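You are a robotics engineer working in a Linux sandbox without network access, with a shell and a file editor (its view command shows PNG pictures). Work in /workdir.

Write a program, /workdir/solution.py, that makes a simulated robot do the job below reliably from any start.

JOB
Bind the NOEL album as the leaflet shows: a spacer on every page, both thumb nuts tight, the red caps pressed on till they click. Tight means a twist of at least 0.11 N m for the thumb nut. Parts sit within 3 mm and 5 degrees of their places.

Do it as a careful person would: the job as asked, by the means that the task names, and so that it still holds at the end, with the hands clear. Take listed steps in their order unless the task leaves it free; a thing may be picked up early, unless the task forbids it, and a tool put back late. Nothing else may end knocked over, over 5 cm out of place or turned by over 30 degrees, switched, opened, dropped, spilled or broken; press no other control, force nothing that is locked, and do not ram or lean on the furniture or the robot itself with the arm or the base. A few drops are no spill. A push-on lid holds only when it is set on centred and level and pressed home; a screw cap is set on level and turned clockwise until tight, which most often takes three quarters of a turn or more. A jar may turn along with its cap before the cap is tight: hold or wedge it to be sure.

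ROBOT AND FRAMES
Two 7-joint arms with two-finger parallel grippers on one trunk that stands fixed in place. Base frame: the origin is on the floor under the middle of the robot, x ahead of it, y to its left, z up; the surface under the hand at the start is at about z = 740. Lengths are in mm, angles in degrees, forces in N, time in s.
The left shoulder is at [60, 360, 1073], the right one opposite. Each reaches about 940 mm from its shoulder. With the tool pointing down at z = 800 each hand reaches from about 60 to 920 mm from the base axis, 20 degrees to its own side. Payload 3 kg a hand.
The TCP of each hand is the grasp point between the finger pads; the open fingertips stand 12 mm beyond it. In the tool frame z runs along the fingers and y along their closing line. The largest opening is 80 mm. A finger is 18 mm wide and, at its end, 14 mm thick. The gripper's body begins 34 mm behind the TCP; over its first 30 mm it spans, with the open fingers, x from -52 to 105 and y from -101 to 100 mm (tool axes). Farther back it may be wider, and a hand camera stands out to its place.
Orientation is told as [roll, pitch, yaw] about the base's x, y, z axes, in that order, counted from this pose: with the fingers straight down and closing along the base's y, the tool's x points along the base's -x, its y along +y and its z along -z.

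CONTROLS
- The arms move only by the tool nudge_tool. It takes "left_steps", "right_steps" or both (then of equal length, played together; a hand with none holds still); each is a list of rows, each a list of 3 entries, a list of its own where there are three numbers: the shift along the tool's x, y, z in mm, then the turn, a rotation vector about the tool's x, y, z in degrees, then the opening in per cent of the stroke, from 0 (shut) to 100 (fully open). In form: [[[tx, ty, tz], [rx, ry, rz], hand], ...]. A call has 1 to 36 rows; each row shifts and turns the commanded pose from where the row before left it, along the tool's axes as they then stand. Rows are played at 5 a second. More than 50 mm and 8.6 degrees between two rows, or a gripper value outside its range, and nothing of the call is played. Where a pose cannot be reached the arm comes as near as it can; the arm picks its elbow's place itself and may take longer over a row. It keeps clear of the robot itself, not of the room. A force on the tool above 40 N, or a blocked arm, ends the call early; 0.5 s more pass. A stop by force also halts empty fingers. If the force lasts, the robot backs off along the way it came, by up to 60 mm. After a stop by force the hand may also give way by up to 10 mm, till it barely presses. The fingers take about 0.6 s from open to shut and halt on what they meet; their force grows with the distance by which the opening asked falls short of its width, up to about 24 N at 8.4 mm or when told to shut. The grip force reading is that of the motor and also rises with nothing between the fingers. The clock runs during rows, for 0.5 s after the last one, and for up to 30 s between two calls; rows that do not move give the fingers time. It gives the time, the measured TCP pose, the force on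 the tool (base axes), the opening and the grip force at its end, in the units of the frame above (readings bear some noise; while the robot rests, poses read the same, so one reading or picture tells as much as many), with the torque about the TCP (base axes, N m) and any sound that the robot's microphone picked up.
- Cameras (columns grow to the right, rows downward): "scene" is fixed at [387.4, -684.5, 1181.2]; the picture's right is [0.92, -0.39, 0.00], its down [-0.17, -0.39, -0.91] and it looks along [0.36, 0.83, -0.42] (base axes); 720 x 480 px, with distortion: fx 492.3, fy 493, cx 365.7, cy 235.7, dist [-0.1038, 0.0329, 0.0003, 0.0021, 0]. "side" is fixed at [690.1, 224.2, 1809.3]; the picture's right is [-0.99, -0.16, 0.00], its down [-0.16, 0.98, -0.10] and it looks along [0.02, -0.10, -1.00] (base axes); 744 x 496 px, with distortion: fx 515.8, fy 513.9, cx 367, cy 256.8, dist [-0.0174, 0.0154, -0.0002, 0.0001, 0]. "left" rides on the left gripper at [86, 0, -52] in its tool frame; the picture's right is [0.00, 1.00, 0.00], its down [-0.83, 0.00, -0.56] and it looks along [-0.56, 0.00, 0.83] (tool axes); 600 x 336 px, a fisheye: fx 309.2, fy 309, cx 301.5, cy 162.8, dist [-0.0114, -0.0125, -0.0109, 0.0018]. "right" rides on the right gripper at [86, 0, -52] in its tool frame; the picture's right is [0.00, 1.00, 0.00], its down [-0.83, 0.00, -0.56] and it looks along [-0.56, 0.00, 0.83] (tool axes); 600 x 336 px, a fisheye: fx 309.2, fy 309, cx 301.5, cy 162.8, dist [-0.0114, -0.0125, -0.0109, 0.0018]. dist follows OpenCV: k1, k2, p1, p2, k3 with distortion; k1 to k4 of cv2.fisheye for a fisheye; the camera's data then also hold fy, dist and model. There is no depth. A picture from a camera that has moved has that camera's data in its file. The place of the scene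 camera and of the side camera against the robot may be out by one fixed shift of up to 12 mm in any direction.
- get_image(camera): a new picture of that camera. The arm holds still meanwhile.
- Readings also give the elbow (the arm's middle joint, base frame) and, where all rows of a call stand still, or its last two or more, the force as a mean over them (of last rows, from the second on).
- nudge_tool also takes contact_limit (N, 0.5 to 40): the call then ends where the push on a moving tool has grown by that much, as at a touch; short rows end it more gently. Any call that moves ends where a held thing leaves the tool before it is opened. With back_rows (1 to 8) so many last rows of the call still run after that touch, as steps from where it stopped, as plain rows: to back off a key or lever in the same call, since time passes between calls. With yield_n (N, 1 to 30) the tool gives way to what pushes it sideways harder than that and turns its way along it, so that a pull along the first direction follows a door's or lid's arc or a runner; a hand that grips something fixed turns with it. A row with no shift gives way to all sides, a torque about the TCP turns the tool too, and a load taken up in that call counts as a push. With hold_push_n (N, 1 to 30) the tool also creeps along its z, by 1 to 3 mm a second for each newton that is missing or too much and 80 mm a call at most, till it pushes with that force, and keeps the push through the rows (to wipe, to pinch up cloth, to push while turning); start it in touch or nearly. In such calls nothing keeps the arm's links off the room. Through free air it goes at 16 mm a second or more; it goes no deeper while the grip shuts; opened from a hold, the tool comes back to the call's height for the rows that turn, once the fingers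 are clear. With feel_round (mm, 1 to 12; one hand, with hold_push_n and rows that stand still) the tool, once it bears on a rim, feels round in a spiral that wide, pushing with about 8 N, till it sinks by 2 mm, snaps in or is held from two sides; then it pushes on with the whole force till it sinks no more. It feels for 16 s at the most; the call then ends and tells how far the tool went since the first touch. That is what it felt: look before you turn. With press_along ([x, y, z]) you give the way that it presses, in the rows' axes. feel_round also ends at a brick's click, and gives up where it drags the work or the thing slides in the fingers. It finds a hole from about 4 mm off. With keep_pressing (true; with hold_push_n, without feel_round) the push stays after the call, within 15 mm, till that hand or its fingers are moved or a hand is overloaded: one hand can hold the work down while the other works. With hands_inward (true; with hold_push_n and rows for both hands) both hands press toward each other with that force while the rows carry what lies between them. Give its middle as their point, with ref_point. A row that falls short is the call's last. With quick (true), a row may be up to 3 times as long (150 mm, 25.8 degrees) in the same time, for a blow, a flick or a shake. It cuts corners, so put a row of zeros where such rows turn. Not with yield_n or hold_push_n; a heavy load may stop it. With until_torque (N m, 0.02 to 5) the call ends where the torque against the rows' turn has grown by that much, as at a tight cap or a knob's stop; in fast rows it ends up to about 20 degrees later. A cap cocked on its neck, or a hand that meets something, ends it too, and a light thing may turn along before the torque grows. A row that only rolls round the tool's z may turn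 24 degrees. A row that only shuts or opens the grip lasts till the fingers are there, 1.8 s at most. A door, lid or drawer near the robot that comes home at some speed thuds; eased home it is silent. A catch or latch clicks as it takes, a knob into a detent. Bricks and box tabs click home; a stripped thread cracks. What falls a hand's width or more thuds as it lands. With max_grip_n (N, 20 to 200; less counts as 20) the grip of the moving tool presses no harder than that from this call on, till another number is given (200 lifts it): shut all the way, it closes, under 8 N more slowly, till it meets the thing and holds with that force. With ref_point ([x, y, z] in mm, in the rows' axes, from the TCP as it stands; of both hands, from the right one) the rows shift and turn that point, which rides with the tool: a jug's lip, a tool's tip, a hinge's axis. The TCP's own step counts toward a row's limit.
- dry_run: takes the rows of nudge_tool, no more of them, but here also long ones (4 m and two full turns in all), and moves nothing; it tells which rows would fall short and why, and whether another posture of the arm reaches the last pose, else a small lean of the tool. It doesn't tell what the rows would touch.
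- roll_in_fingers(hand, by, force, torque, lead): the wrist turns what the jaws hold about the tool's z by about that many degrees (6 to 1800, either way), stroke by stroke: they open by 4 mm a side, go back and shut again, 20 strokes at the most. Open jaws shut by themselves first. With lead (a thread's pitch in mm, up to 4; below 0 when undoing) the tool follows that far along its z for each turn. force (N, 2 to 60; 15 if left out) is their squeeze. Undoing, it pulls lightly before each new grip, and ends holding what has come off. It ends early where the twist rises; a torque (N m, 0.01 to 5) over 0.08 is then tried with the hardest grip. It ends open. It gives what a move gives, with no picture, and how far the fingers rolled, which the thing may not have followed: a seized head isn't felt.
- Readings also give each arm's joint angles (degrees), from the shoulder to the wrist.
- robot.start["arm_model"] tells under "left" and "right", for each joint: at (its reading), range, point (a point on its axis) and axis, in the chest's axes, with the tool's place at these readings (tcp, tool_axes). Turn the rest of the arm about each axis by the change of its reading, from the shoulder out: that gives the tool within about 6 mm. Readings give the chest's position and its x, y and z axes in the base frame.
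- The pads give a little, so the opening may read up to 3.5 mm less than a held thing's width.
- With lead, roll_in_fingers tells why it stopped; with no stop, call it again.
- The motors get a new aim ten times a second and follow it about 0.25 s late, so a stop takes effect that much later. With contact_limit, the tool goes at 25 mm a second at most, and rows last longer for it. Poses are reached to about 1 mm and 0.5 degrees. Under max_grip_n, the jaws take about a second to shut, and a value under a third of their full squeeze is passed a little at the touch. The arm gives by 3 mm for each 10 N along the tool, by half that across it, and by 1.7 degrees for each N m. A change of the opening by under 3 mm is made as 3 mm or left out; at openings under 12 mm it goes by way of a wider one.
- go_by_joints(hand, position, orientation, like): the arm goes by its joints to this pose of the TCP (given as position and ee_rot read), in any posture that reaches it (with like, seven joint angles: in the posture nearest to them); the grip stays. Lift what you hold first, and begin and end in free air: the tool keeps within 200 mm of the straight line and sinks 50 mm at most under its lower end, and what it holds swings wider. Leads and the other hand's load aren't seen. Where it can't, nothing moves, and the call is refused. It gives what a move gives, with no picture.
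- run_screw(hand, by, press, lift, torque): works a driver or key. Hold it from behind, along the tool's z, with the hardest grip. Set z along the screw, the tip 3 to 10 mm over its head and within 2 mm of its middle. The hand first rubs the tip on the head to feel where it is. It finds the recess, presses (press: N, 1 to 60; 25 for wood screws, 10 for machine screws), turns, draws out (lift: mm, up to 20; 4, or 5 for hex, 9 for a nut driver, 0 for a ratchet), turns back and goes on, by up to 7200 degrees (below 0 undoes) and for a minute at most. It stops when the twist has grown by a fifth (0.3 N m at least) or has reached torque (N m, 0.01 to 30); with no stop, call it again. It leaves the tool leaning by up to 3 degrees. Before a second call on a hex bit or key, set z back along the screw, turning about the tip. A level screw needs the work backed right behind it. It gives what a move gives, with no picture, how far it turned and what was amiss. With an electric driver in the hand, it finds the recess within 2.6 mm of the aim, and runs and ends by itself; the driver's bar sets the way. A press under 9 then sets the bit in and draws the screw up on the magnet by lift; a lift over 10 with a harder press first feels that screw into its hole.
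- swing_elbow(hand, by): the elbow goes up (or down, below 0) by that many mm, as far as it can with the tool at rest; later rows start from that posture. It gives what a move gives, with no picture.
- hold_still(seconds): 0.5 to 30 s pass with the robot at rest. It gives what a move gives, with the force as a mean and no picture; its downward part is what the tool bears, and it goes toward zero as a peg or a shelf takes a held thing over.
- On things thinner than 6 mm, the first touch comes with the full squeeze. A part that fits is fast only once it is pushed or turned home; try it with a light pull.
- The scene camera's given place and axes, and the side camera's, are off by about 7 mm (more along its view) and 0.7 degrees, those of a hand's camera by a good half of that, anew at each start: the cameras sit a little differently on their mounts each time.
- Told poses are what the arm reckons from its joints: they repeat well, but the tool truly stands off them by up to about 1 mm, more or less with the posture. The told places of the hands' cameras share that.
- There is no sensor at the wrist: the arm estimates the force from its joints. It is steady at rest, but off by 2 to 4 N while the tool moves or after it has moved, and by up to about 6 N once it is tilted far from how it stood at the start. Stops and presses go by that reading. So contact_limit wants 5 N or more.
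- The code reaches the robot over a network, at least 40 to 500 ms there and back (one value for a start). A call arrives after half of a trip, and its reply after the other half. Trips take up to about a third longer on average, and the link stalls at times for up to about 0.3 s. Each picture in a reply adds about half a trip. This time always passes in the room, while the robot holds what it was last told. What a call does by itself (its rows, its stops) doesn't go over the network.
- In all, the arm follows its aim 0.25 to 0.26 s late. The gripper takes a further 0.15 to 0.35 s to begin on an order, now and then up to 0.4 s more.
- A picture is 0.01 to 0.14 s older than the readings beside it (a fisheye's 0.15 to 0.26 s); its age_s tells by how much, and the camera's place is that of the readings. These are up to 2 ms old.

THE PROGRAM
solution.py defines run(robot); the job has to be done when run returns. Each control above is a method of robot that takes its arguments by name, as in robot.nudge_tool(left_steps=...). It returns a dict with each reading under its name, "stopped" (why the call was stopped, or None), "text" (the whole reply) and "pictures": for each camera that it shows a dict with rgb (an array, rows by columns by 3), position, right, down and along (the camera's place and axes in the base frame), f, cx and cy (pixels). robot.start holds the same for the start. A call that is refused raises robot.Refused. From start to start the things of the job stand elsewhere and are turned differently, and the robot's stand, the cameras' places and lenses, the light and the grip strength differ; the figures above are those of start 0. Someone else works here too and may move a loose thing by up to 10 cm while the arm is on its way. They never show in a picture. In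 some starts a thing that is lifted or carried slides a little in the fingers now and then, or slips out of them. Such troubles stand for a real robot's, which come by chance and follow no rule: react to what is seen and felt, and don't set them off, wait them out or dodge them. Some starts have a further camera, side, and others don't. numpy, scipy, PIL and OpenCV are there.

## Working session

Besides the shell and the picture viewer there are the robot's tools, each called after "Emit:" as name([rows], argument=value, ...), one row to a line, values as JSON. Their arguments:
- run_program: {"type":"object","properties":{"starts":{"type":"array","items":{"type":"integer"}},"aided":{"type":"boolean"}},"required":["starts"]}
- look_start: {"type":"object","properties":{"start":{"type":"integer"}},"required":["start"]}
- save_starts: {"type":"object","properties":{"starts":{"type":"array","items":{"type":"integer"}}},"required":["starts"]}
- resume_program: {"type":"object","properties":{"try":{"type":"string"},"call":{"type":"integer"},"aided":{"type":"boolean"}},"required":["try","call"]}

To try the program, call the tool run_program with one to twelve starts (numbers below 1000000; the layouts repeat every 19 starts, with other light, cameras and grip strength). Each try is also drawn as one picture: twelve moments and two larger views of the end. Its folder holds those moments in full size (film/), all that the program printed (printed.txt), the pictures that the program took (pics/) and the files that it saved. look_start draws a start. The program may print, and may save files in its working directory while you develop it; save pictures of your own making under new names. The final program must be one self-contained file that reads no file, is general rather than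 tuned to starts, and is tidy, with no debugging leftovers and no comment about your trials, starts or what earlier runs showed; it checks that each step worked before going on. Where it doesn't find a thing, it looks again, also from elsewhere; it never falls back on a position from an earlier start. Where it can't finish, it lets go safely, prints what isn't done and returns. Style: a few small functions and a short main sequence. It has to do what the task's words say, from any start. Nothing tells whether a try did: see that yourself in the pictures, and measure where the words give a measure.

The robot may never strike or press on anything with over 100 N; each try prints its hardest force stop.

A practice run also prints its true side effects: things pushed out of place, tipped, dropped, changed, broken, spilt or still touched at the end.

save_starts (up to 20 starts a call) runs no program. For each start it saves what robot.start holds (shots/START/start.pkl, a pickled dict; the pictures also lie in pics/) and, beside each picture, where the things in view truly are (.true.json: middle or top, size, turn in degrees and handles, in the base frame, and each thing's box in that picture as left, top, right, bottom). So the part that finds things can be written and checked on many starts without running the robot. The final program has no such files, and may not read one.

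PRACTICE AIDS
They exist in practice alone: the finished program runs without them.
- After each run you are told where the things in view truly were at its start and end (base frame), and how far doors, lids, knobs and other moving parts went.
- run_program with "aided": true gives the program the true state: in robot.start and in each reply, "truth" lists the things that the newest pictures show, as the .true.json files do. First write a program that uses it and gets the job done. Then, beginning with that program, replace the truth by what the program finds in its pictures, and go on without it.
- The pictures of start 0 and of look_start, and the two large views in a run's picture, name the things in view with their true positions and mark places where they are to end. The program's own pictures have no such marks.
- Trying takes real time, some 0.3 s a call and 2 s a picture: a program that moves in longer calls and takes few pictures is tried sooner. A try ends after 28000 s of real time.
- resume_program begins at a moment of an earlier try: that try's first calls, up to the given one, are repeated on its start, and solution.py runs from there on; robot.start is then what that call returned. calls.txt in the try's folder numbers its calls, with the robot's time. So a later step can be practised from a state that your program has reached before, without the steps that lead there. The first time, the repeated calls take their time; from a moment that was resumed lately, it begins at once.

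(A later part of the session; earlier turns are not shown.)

Emit:
run_program(starts=[139,140,141,142,143,144,145,146,147,148])

```text
start 139: the program ran to its end; ended at 1200 s after 613 calls; force stops 0; side effects: none; picture: runs/043_start139/film.png
truly, at the start (base frame, mm): album page middle [840.0, 320.0, 756.0], turned -90.0 degrees; spacer strip middle [680.0, 125.0, 755.0], turned -90.0 degrees; album page middle [840.0, -240.0, 756.0], turned -90.0 degrees; spacer strip middle [680.0, 65.0, 755.0], turned -90.0 degrees; album page middle [750.0, 305.0, 756.0], turned -90.0 degrees; spacer strip middle [680.0, 5.0, 755.0], turned -90.0 degrees; album page middle [750.0, -225.0, 756.0], turned -90.0 degrees; spacer strip middle [680.0, -55.0, 755.0], turned -90.0 degrees; plaid front cover middle [655.0, 285.0, 758.0], turned -90.0 degrees; label plate middle [655.0, -170.0, 754.0], turned -90.0 degrees; thumb nut middle [576.0, -358.0, 746.0], turned 123.0 degrees; brad cap middle [745.0, -79.0, 750.0], turned -11.0 degrees; thumb nut middle [728.0, -413.0, 746.0], turned 103.0 degrees; brad cap middle [759.0, -124.0, 750.0], turned -3.0 degrees; project board middle [750.0, 35.0, 746.0], turned -90.0 degrees; album back cover middle [810.0, 35.0, 765.0], turned -90.0 degrees
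truly, at the end (base frame, mm): album page middle [809.0, 38.0, 754.0], turned -91.0 degrees; spacer strip middle [810.0, 140.0, 754.0], turned -91.0 degrees; album page middle [809.0, 54.0, 760.0], turned -91.0 degrees; spacer strip middle [810.0, 140.0, 760.0], turned -91.0 degrees; album page middle [809.0, 71.0, 766.0], turned -91.0 degrees; spacer strip middle [810.0, 140.0, 767.0], turned -92.0 degrees; album page middle [809.0, 87.0, 773.0], turned -91.0 degrees; spacer strip middle [810.0, 141.0, 773.0], turned -91.0 degrees; plaid front cover middle [809.0, 102.0, 781.0], turned -93.0 degrees; label plate middle [808.0, 88.0, 780.0], turned -93.0 degrees; thumb nut middle [789.0, 141.0, 784.0], turned -10.0 degrees; brad cap middle [807.0, 66.0, 786.0], turned -85.0 degrees; thumb nut middle [831.0, 140.0, 784.0], turned -40.0 degrees; brad cap middle [809.0, 108.0, 786.0], turned -85.0 degrees; tea towel middle [922.0, -545.0, 761.0], its own corners [[1002.0, -654.0, 748.0], [925.0, -631.0, 748.0], [803.0, -464.0, 741.0], [987.0, -578.0, 773.0]], 20% lying open
The album is bound.

start 140: the program ran to its end; ended at 1424 s after 698 calls; force stops 0; side effects: none; picture: runs/043_start140/film.png
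truly, at the start (base frame, mm): album page middle [840.0, 320.0, 756.0], turned -90.0 degrees; spacer strip middle [680.0, 125.0, 755.0], turned -90.0 degrees; album page middle [840.0, -240.0, 756.0], turned -90.0 degrees; spacer strip middle [680.0, 65.0, 755.0], turned -90.0 degrees; album page middle [750.0, 305.0, 756.0], turned -90.0 degrees; spacer strip middle [680.0, 5.0, 755.0], turned -90.0 degrees; album page middle [750.0, -225.0, 756.0], turned -90.0 degrees; spacer strip middle [680.0, -55.0, 755.0], turned -90.0 degrees; plaid front cover middle [655.0, 285.0, 758.0], turned -90.0 degrees; label plate middle [655.0, -170.0, 754.0], turned -90.0 degrees; thumb nut middle [667.0, -357.0, 752.0], turned 90.0 degrees; brad cap middle [579.0, -343.0, 744.0], turned 25.0 degrees; thumb nut middle [586.0, -380.0, 746.0], turned -43.0 degrees; brad cap middle [750.0, -376.0, 750.0], turned 145.0 degrees; project board middle [750.0, 35.0, 746.0], turned -90.0 degrees; album back cover middle [810.0, 35.0, 765.0], turned -90.0 degrees
truly, at the end (base frame, mm): album page middle [809.0, 39.0, 752.0], turned -90.0 degrees; spacer strip middle [809.0, 141.0, 753.0], turned -90.0 degrees; album page middle [810.0, 54.0, 759.0], turned -89.0 degrees; spacer strip middle [809.0, 140.0, 760.0], turned -90.0 degrees; album page middle [809.0, 70.0, 765.0], turned -90.0 degrees; spacer strip middle [809.0, 140.0, 766.0], turned -91.0 degrees; album page middle [809.0, 86.0, 771.0], turned -90.0 degrees; spacer strip middle [809.0, 140.0, 773.0], turned -91.0 degrees; plaid front cover middle [809.0, 102.0, 780.0], turned -90.0 degrees; label plate middle [809.0, 87.0, 779.0], turned -91.0 degrees; thumb nut middle [788.0, 140.0, 784.0], turned -155.0 degrees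; brad cap middle [809.0, 108.0, 785.0], turned -27.0 degrees; thumb nut middle [830.0, 140.0, 784.0], turned 60.0 degrees; brad cap middle [808.0, 66.0, 785.0], turned 75.0 degrees; tea towel middle [922.0, -545.0, 761.0], its own corners [[1003.0, -654.0, 748.0], [925.0, -631.0, 748.0], [803.0, -463.0, 741.0], [987.0, -578.0, 773.0]], 20% lying open
Mishap: the cap slid in the fingers
Mishap: the cap did not come up with the fingers
The album is bound.

start 141: the program ran to its end; ended at 1461 s after 664 calls; force stops 0; side effects: none; picture: runs/043_start141/film.png
truly, at the start (base frame, mm): album page middle [840.0, 320.0, 756.0], turned -90.0 degrees; spacer strip middle [680.0, 125.0, 755.0], turned -90.0 degrees; album page middle [840.0, -240.0, 756.0], turned -90.0 degrees; spacer strip middle [680.0, 65.0, 755.0], turned -90.0 degrees; album page middle [750.0, 305.0, 756.0], turned -90.0 degrees; spacer strip middle [680.0, 5.0, 755.0], turned -90.0 degrees; album page middle [750.0, -225.0, 756.0], turned -90.0 degrees; spacer strip middle [680.0, -55.0, 755.0], turned -90.0 degrees; plaid front cover middle [655.0, 285.0, 758.0], turned -90.0 degrees; label plate middle [655.0, -170.0, 754.0], turned -90.0 degrees; thumb nut middle [773.0, -411.0, 746.0], turned 135.0 degrees; brad cap middle [667.0, -299.0, 750.0], turned -1.0 degrees; thumb nut middle [657.0, -355.0, 752.0], turned -87.0 degrees; brad cap middle [723.0, -99.0, 750.0], turned 109.0 degrees; project board middle [750.0, 35.0, 746.0], turned -90.0 degrees; album back cover middle [810.0, 35.0, 765.0], turned -90.0 degrees
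truly, at the end (base frame, mm): album page middle [809.0, 39.0, 752.0], turned -90.0 degrees; album page middle [809.0, 54.0, 759.0], turned -90.0 degrees; spacer strip middle [809.0, 140.0, 760.0], turned -90.0 degrees; album page middle [809.0, 71.0, 765.0], turned -91.0 degrees; spacer strip middle [809.0, 141.0, 766.0], turned -91.0 degrees; album page middle [809.0, 87.0, 771.0], turned -90.0 degrees; spacer strip middle [809.0, 141.0, 773.0], turned -90.0 degrees; plaid front cover middle [809.0, 103.0, 780.0], turned -90.0 degrees; label plate middle [810.0, 88.0, 779.0], turned -90.0 degrees; thumb nut middle [830.0, 141.0, 784.0], turned -125.0 degrees; brad cap middle [809.0, 67.0, 785.0], turned -61.0 degrees; thumb nut middle [788.0, 141.0, 784.0], turned 26.0 degrees; brad cap middle [809.0, 109.0, 785.0], turned 59.0 degrees; tea towel middle [922.0, -545.0, 761.0], its own corners [[1003.0, -654.0, 748.0], [925.0, -631.0, 748.0], [803.0, -463.0, 741.0], [987.0, -578.0, 773.0]], 20% lying open
The album is bound.

start 142: the program ran to its end; ended at 1296 s after 710 calls; force stops 0; side effects: none; picture: runs/043_start142/film.png
truly, at the start (base frame, mm): album page middle [840.0, 320.0, 756.0], turned -90.0 degrees; spacer strip middle [680.0, 125.0, 755.0], turned -90.0 degrees; album page middle [840.0, -240.0, 756.0], turned -90.0 degrees; spacer strip middle [680.0, 65.0, 755.0], turned -90.0 degrees; album page middle [750.0, 305.0, 756.0], turned -90.0 degrees; spacer strip middle [680.0, 5.0, 755.0], turned -90.0 degrees; album page middle [750.0, -225.0, 756.0], turned -90.0 degrees; spacer strip middle [680.0, -55.0, 755.0], turned -90.0 degrees; plaid front cover middle [655.0, 285.0, 758.0], turned -90.0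 degrees; label plate middle [655.0, -170.0, 754.0], turned -90.0 degrees; thumb nut middle [742.0, -59.0, 752.0], turned -151.0 degrees; brad cap middle [728.0, -105.0, 750.0], turned -135.0 degrees; thumb nut middle [615.0, -291.0, 752.0], turned 131.0 degrees; brad cap middle [650.0, -357.0, 750.0], turned 134.0 degrees; project board middle [750.0, 35.0, 746.0], turned -90.0 degrees; album back cover middle [810.0, 35.0, 765.0], turned -90.0 degrees
truly, at the end (base frame, mm): album page middle [808.0, 39.0, 752.0], turned -89.0 degrees; spacer strip middle [808.0, 141.0, 753.0], turned -89.0 degrees; album page middle [808.0, 55.0, 759.0], turned -90.0 degrees; spacer strip middle [808.0, 141.0, 760.0], turned -90.0 degrees; album page middle [807.0, 71.0, 765.0], turned -91.0 degrees; spacer strip middle [808.0, 141.0, 766.0], turned -91.0 degrees; album page middle [806.0, 87.0, 771.0], turned -91.0 degrees; spacer strip middle [808.0, 141.0, 773.0], turned -92.0 degrees; plaid front cover middle [806.0, 103.0, 780.0], turned -92.0 degrees; label plate middle [806.0, 88.0, 779.0], turned -91.0 degrees; thumb nut middle [787.0, 141.0, 784.0], turned -38.0 degrees; brad cap middle [806.0, 109.0, 785.0], turned 163.0 degrees; thumb nut middle [829.0, 141.0, 784.0], turned -137.0 degrees; brad cap middle [805.0, 67.0, 785.0], turned 68.0 degrees; tea towel middle [922.0, -545.0, 761.0], its own corners [[1003.0, -654.0, 748.0], [925.0, -631.0, 748.0], [803.0, -463.0, 741.0], [987.0, -578.0, 773.0]], 20% lying open
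Mishap: the spacer does not lie in its seat
Mishap: stopped in row 4 (left hand): the held thing left the tool; the commanded pose is now the measured one
The album is bound.

start 143: the program ran to its end; ended at 1166 s after 589 calls; force stops 0; side effects: none; picture: runs/043_start143/film.png
truly, at the start (base frame, mm): album page middle [840.0, 420.0, 756.0], turned -90.0 degrees; spacer strip middle [680.0, 225.0, 755.0], turned -90.0 degrees; album page middle [840.0, -140.0, 756.0], turned -90.0 degrees; spacer strip middle [680.0, 165.0, 755.0], turned -90.0 degrees; album page middle [750.0, 405.0, 756.0], turned -90.0 degrees; spacer strip middle [680.0, 105.0, 755.0], turned -90.0 degrees; album page middle [750.0, -125.0, 756.0], turned -90.0 degrees; spacer strip middle [680.0, 45.0, 755.0], turned -90.0 degrees; plaid front cover middle [655.0, 385.0, 758.0], turned -90.0 degrees; label plate middle [655.0, -70.0, 754.0], turned -90.0 degrees; thumb nut middle [574.0, -241.0, 746.0], turned -126.0 degrees; brad cap middle [731.0, 70.0, 750.0], turned 154.0 degrees; thumb nut middle [776.0, -313.0, 746.0], turned 72.0 degrees; brad cap middle [610.0, -189.0, 750.0], turned -41.0 degrees; project board middle [750.0, 135.0, 746.0], turned -90.0 degrees; album back cover middle [810.0, 135.0, 765.0], turned -90.0 degrees
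truly, at the end (base frame, mm): album page middle [809.0, 135.0, 752.0], turned -90.0 degrees; album page middle [808.0, 151.0, 759.0], turned -90.0 degrees; spacer strip middle [809.0, 237.0, 760.0], turned -90.0 degrees; album page middle [808.0, 167.0, 765.0], turned -90.0 degrees; spacer strip middle [808.0, 237.0, 766.0], turned -90.0 degrees; album page middle [808.0, 183.0, 771.0], turned -91.0 degrees; spacer strip middle [808.0, 237.0, 773.0], turned -91.0 degrees; plaid front cover middle [807.0, 199.0, 780.0], turned -91.0 degrees; label plate middle [808.0, 184.0, 779.0], turned -91.0 degrees; thumb nut middle [829.0, 237.0, 784.0], turned -5.0 degrees; brad cap middle [808.0, 205.0, 785.0], turned 94.0 degrees; thumb nut middle [787.0, 237.0, 784.0], turned -159.0 degrees; brad cap middle [807.0, 163.0, 785.0], turned -106.0 degrees; tea towel middle [922.0, -445.0, 761.0], its own corners [[1003.0, -554.0, 748.0], [925.0, -531.0, 748.0], [803.0, -363.0, 741.0], [987.0, -478.0, 773.0]], 20% lying open; project board middle [749.0, 134.0, 746.0], turned -90.0 degrees; album back cover middle [809.0, 133.0, 765.0], turned -90.0 degrees
The album is bound.

start 144: the program ran to its end; ended at 1491 s after 678 calls; force stops 0; side effects: none; picture: runs/043_start144/film.png
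truly, at the start (base frame, mm): album page middle [840.0, 320.0, 756.0], turned -90.0 degrees; spacer strip middle [680.0, 125.0, 755.0], turned -90.0 degrees; album page middle [840.0, -240.0, 756.0], turned -90.0 degrees; spacer strip middle [680.0, 65.0, 755.0], turned -90.0 degrees; album page middle [750.0, 305.0, 756.0], turned -90.0 degrees; spacer strip middle [680.0, 5.0, 755.0], turned -90.0 degrees; album page middle [750.0, -225.0, 756.0], turned -90.0 degrees; spacer strip middle [680.0, -55.0, 755.0], turned -90.0 degrees; plaid front cover middle [655.0, 285.0, 758.0], turned -90.0 degrees; label plate middle [655.0, -170.0, 754.0], turned -90.0 degrees; thumb nut middle [578.0, -309.0, 746.0], turned 75.0 degrees; brad cap middle [744.0, -108.0, 750.0], turned 112.0 degrees; thumb nut middle [586.0, -380.0, 748.0], turned -75.0 degrees; brad cap middle [782.0, -333.0, 750.0], turned 77.0 degrees; project board middle [750.0, 35.0, 746.0], turned -90.0 degrees; album back cover middle [810.0, 35.0, 765.0], turned -90.0 degrees
truly, at the end (base frame, mm): album page middle [805.0, 39.0, 752.0], turned -89.0 degrees; spacer strip middle [804.0, 141.0, 753.0], turned -89.0 degrees; album page middle [805.0, 55.0, 759.0], turned -89.0 degrees; spacer strip middle [804.0, 141.0, 760.0], turned -90.0 degrees; album page middle [804.0, 71.0, 765.0], turned -90.0 degrees; spacer strip middle [804.0, 141.0, 766.0], turned -90.0 degrees; album page middle [804.0, 87.0, 771.0], turned -90.0 degrees; spacer strip middle [804.0, 141.0, 773.0], turned -90.0 degrees; plaid front cover middle [804.0, 103.0, 780.0], turned -91.0 degrees; label plate middle [803.0, 89.0, 779.0], turned -91.0 degrees; thumb nut middle [783.0, 141.0, 784.0], turned 165.0 degrees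; brad cap middle [804.0, 109.0, 785.0], turned 41.0 degrees; thumb nut middle [825.0, 141.0, 784.0], turned 76.0 degrees; brad cap middle [803.0, 67.0, 785.0], turned 6.0 degrees; tea towel middle [922.0, -545.0, 761.0], its own corners [[1002.0, -654.0, 748.0], [925.0, -631.0, 748.0], [803.0, -464.0, 741.0], [987.0, -578.0, 773.0]], 20% lying open
Mishap: the spacer did not come up with the fingers
The album is bound.

start 145: the program ran to its end; ended at 1342 s after 645 calls; force stops 0; side effects: none; picture: runs/043_start145/film.png
truly, at the start (base frame, mm): album page middle [840.0, 320.0, 756.0], turned -90.0 degrees; spacer strip middle [680.0, 125.0, 755.0], turned -90.0 degrees; album page middle [840.0, -240.0, 756.0], turned -90.0 degrees; spacer strip middle [680.0, 65.0, 755.0], turned -90.0 degrees; album page middle [750.0, 305.0, 756.0], turned -90.0 degrees; spacer strip middle [680.0, 5.0, 755.0], turned -90.0 degrees; album page middle [750.0, -225.0, 756.0], turned -90.0 degrees; spacer strip middle [680.0, -55.0, 755.0], turned -90.0 degrees; plaid front cover middle [655.0, 285.0, 758.0], turned -90.0 degrees; label plate middle [655.0, -170.0, 754.0], turned -90.0 degrees; thumb nut middle [643.0, -308.0, 752.0], turned -13.0 degrees; brad cap middle [817.0, -112.0, 750.0], turned 63.0 degrees; thumb nut middle [733.0, -56.0, 752.0], turned -172.0 degrees; brad cap middle [574.0, -392.0, 744.0], turned 54.0 degrees; project board middle [750.0, 35.0, 746.0], turned -90.0 degrees; album back cover middle [810.0, 35.0, 765.0], turned -90.0 degrees
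truly, at the end (base frame, mm): album page middle [809.0, 39.0, 752.0], turned -90.0 degrees; spacer strip middle [809.0, 141.0, 753.0], turned -90.0 degrees; album page middle [809.0, 55.0, 759.0], turned -90.0 degrees; spacer strip middle [809.0, 141.0, 760.0], turned -90.0 degrees; album page middle [809.0, 71.0, 765.0], turned -90.0 degrees; spacer strip middle [809.0, 141.0, 766.0], turned -90.0 degrees; album page middle [809.0, 87.0, 771.0], turned -90.0 degrees; spacer strip middle [809.0, 140.0, 773.0], turned -90.0 degrees; plaid front cover middle [809.0, 103.0, 780.0], turned -90.0 degrees; label plate middle [808.0, 88.0, 779.0], turned -90.0 degrees; thumb nut middle [830.0, 140.0, 784.0], turned 102.0 degrees; brad cap middle [809.0, 67.0, 785.0], turned -8.0 degrees; thumb nut middle [788.0, 140.0, 784.0], turned -60.0 degrees; brad cap middle [809.0, 109.0, 785.0], turned -16.0 degrees; tea towel middle [922.0, -545.0, 761.0], its own corners [[1003.0, -654.0, 748.0], [925.0, -631.0, 748.0], [803.0, -463.0, 741.0], [987.0, -578.0, 773.0]], 20% lying open
Mishap: stopped in row 10 (right hand): the held thing left the tool; the commanded pose is now the measured one
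The album is bound.

start 146: the program ran to its end; ended at 1311 s after 654 calls; force stops 0; side effects: none; picture: runs/043_start146/film.png
truly, at the start (base frame, mm): album page middle [840.0, 320.0, 756.0], turned -90.0 degrees; spacer strip middle [680.0, 125.0, 755.0], turned -90.0 degrees; album page middle [840.0, -240.0, 756.0], turned -90.0 degrees; spacer strip middle [680.0, 65.0, 755.0], turned -90.0 degrees; album page middle [750.0, 305.0, 756.0], turned -90.0 degrees; spacer strip middle [680.0, 5.0, 755.0], turned -90.0 degrees; album page middle [750.0, -225.0, 756.0], turned -90.0 degrees; spacer strip middle [680.0, -55.0, 755.0], turned -90.0 degrees; plaid front cover middle [655.0, 285.0, 758.0], turned -90.0 degrees; label plate middle [655.0, -170.0, 754.0], turned -90.0 degrees; thumb nut middle [610.0, -355.0, 752.0], turned 38.0 degrees; brad cap middle [676.0, -226.0, 750.0], turned -37.0 degrees; thumb nut middle [653.0, -381.0, 752.0], turned 40.0 degrees; brad cap middle [602.0, -293.0, 750.0], turned 101.0 degrees; project board middle [750.0, 35.0, 746.0], turned -90.0 degrees; album back cover middle [810.0, 35.0, 765.0], turned -90.0 degrees
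truly, at the end (base frame, mm): album page middle [807.0, 39.0, 752.0], turned -90.0 degrees; album page middle [807.0, 55.0, 759.0], turned -90.0 degrees; album page middle [806.0, 71.0, 765.0], turned -90.0 degrees; spacer strip middle [806.0, 141.0, 766.0], turned -90.0 degrees; album page middle [806.0, 87.0, 771.0], turned -90.0 degrees; spacer strip middle [806.0, 141.0, 773.0], turned -90.0 degrees; plaid front cover middle [806.0, 103.0, 780.0], turned -91.0 degrees; label plate middle [806.0, 88.0, 779.0], turned -90.0 degrees; thumb nut middle [786.0, 141.0, 784.0], turned -114.0 degrees; brad cap middle [806.0, 109.0, 785.0], turned -117.0 degrees; thumb nut middle [828.0, 141.0, 784.0], turned 124.0 degrees; brad cap middle [805.0, 67.0, 785.0], turned 30.0 degrees; tea towel middle [922.0, -545.0, 761.0], its own corners [[1002.0, -654.0, 748.0], [925.0, -631.0, 748.0], [803.0, -464.0, 741.0], [987.0, -578.0, 773.0]], 20% lying open
The album is bound.

start 147: the program ran to its end; ended at 1255 s after 648 calls; force stops 0; side effects: none; picture: runs/043_start147/film.png
truly, at the start (base frame, mm): album page middle [840.0, 370.0, 756.0], turned -90.0 degrees; spacer strip middle [680.0, 175.0, 755.0], turned -90.0 degrees; album page middle [840.0, -190.0, 756.0], turned -90.0 degrees; spacer strip middle [680.0, 115.0, 755.0], turned -90.0 degrees; album page middle [750.0, 355.0, 756.0], turned -90.0 degrees; spacer strip middle [680.0, 55.0, 755.0], turned -90.0 degrees; album page middle [750.0, -175.0, 756.0], turned -90.0 degrees; spacer strip middle [680.0, -5.0, 755.0], turned -90.0 degrees; plaid front cover middle [655.0, 335.0, 758.0], turned -90.0 degrees; label plate middle [655.0, -120.0, 754.0], turned -90.0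 degrees; thumb nut middle [784.0, -320.0, 752.0], turned 72.0 degrees; brad cap middle [580.0, -281.0, 744.0], turned -135.0 degrees; thumb nut middle [775.0, -67.0, 752.0], turned 103.0 degrees; brad cap middle [733.0, -285.0, 750.0], turned -155.0 degrees; project board middle [750.0, 85.0, 746.0], turned -90.0 degrees; album back cover middle [810.0, 85.0, 765.0], turned -90.0 degrees
truly, at the end (base frame, mm): album page middle [807.0, 87.0, 752.0], turned -90.0 degrees; spacer strip middle [807.0, 189.0, 753.0], turned -90.0 degrees; album page middle [807.0, 103.0, 759.0], turned -90.0 degrees; spacer strip middle [807.0, 190.0, 760.0], turned -90.0 degrees; album page middle [807.0, 120.0, 765.0], turned -90.0 degrees; spacer strip middle [807.0, 190.0, 766.0], turned -91.0 degrees; album page middle [807.0, 136.0, 771.0], turned -91.0 degrees; spacer strip middle [807.0, 190.0, 773.0], turned -91.0 degrees; plaid front cover middle [806.0, 152.0, 780.0], turned -92.0 degrees; label plate middle [805.0, 137.0, 779.0], turned -91.0 degrees; thumb nut middle [828.0, 190.0, 784.0], turned 141.0 degrees; brad cap middle [805.0, 116.0, 785.0], turned 153.0 degrees; thumb nut middle [786.0, 190.0, 784.0], turned -137.0 degrees; brad cap middle [806.0, 158.0, 785.0], turned 158.0 degrees; tea towel middle [922.0, -495.0, 761.0], its own corners [[1002.0, -604.0, 748.0], [925.0, -581.0, 748.0], [803.0, -414.0, 741.0], [987.0, -528.0, 773.0]], 20% lying open
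The album is bound.

start 148: the program ran to its end; ended at 1369 s after 722 calls; force stops 0; side effects: none; picture: runs/043_start148/film.png
truly, at the start (base frame, mm): album page middle [840.0, 320.0, 756.0], turned -90.0 degrees; spacer strip middle [680.0, 125.0, 755.0], turned -90.0 degrees; album page middle [840.0, -240.0, 756.0], turned -90.0 degrees; spacer strip middle [680.0, 65.0, 755.0], turned -90.0 degrees; album page middle [750.0, 305.0, 756.0], turned -90.0 degrees; spacer strip middle [680.0, 5.0, 755.0], turned -90.0 degrees; album page middle [750.0, -225.0, 756.0], turned -90.0 degrees; spacer strip middle [680.0, -55.0, 755.0], turned -90.0 degrees; plaid front cover middle [655.0, 285.0, 758.0], turned -90.0 degrees; label plate middle [655.0, -170.0, 754.0], turned -90.0 degrees; thumb nut middle [754.0, -364.0, 752.0], turned -85.0 degrees; brad cap middle [756.0, -78.0, 750.0], turned -9.0 degrees; thumb nut middle [674.0, -374.0, 752.0], turned 63.0 degrees; brad cap middle [694.0, -114.0, 750.0], turned -59.0 degrees; project board middle [750.0, 35.0, 746.0], turned -90.0 degrees; album back cover middle [810.0, 35.0, 765.0], turned -90.0 degrees
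truly, at the end (base frame, mm): album page middle [809.0, 40.0, 752.0], turned -89.0 degrees; spacer strip middle [808.0, 142.0, 753.0], turned -89.0 degrees; album page middle [809.0, 56.0, 759.0], turned -90.0 degrees; spacer strip middle [808.0, 142.0, 760.0], turned -90.0 degrees; album page middle [808.0, 72.0, 765.0], turned -90.0 degrees; spacer strip middle [808.0, 142.0, 766.0], turned -90.0 degrees; album page middle [808.0, 88.0, 771.0], turned -90.0 degrees; spacer strip middle [808.0, 142.0, 773.0], turned -91.0 degrees; plaid front cover middle [808.0, 104.0, 780.0], turned -91.0 degrees; label plate middle [808.0, 89.0, 779.0], turned -91.0 degrees; thumb nut middle [788.0, 142.0, 784.0], turned 92.0 degrees; brad cap middle [808.0, 110.0, 785.0], turned -141.0 degrees; thumb nut middle [830.0, 142.0, 784.0], turned 143.0 degrees; brad cap middle [807.0, 68.0, 785.0], turned -120.0 degrees; tea towel middle [922.0, -545.0, 761.0], its own corners [[1003.0, -654.0, 748.0], [925.0, -631.0, 748.0], [803.0, -463.0, 741.0], [987.0, -578.0, 773.0]], 20% lying open
The album is bound.
```

```bash
cd /workdir && ls runs | tail -12 && ls runs/043_start139 runs/043_start139/film | head -40 && cat runs/043_start139/printed.txt
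```

```text
042_start68
042_start70
043_start139
043_start140
043_start141
043_start142
043_start143
043_start144
043_start145
043_start146
043_start147
043_start148
runs/043_start139:
calls.txt
film
film.png
pics
printed.txt
solution.py

runs/043_start139/film:
00_0s.png
01_40s.png
02_92s.png
03_132s.png
04_187s.png
05_260s.png
06_403s.png
07_578s.png
08_769s.png
09_908s.png
10_1068s.png
11_1200s.png
The album is bound.
```

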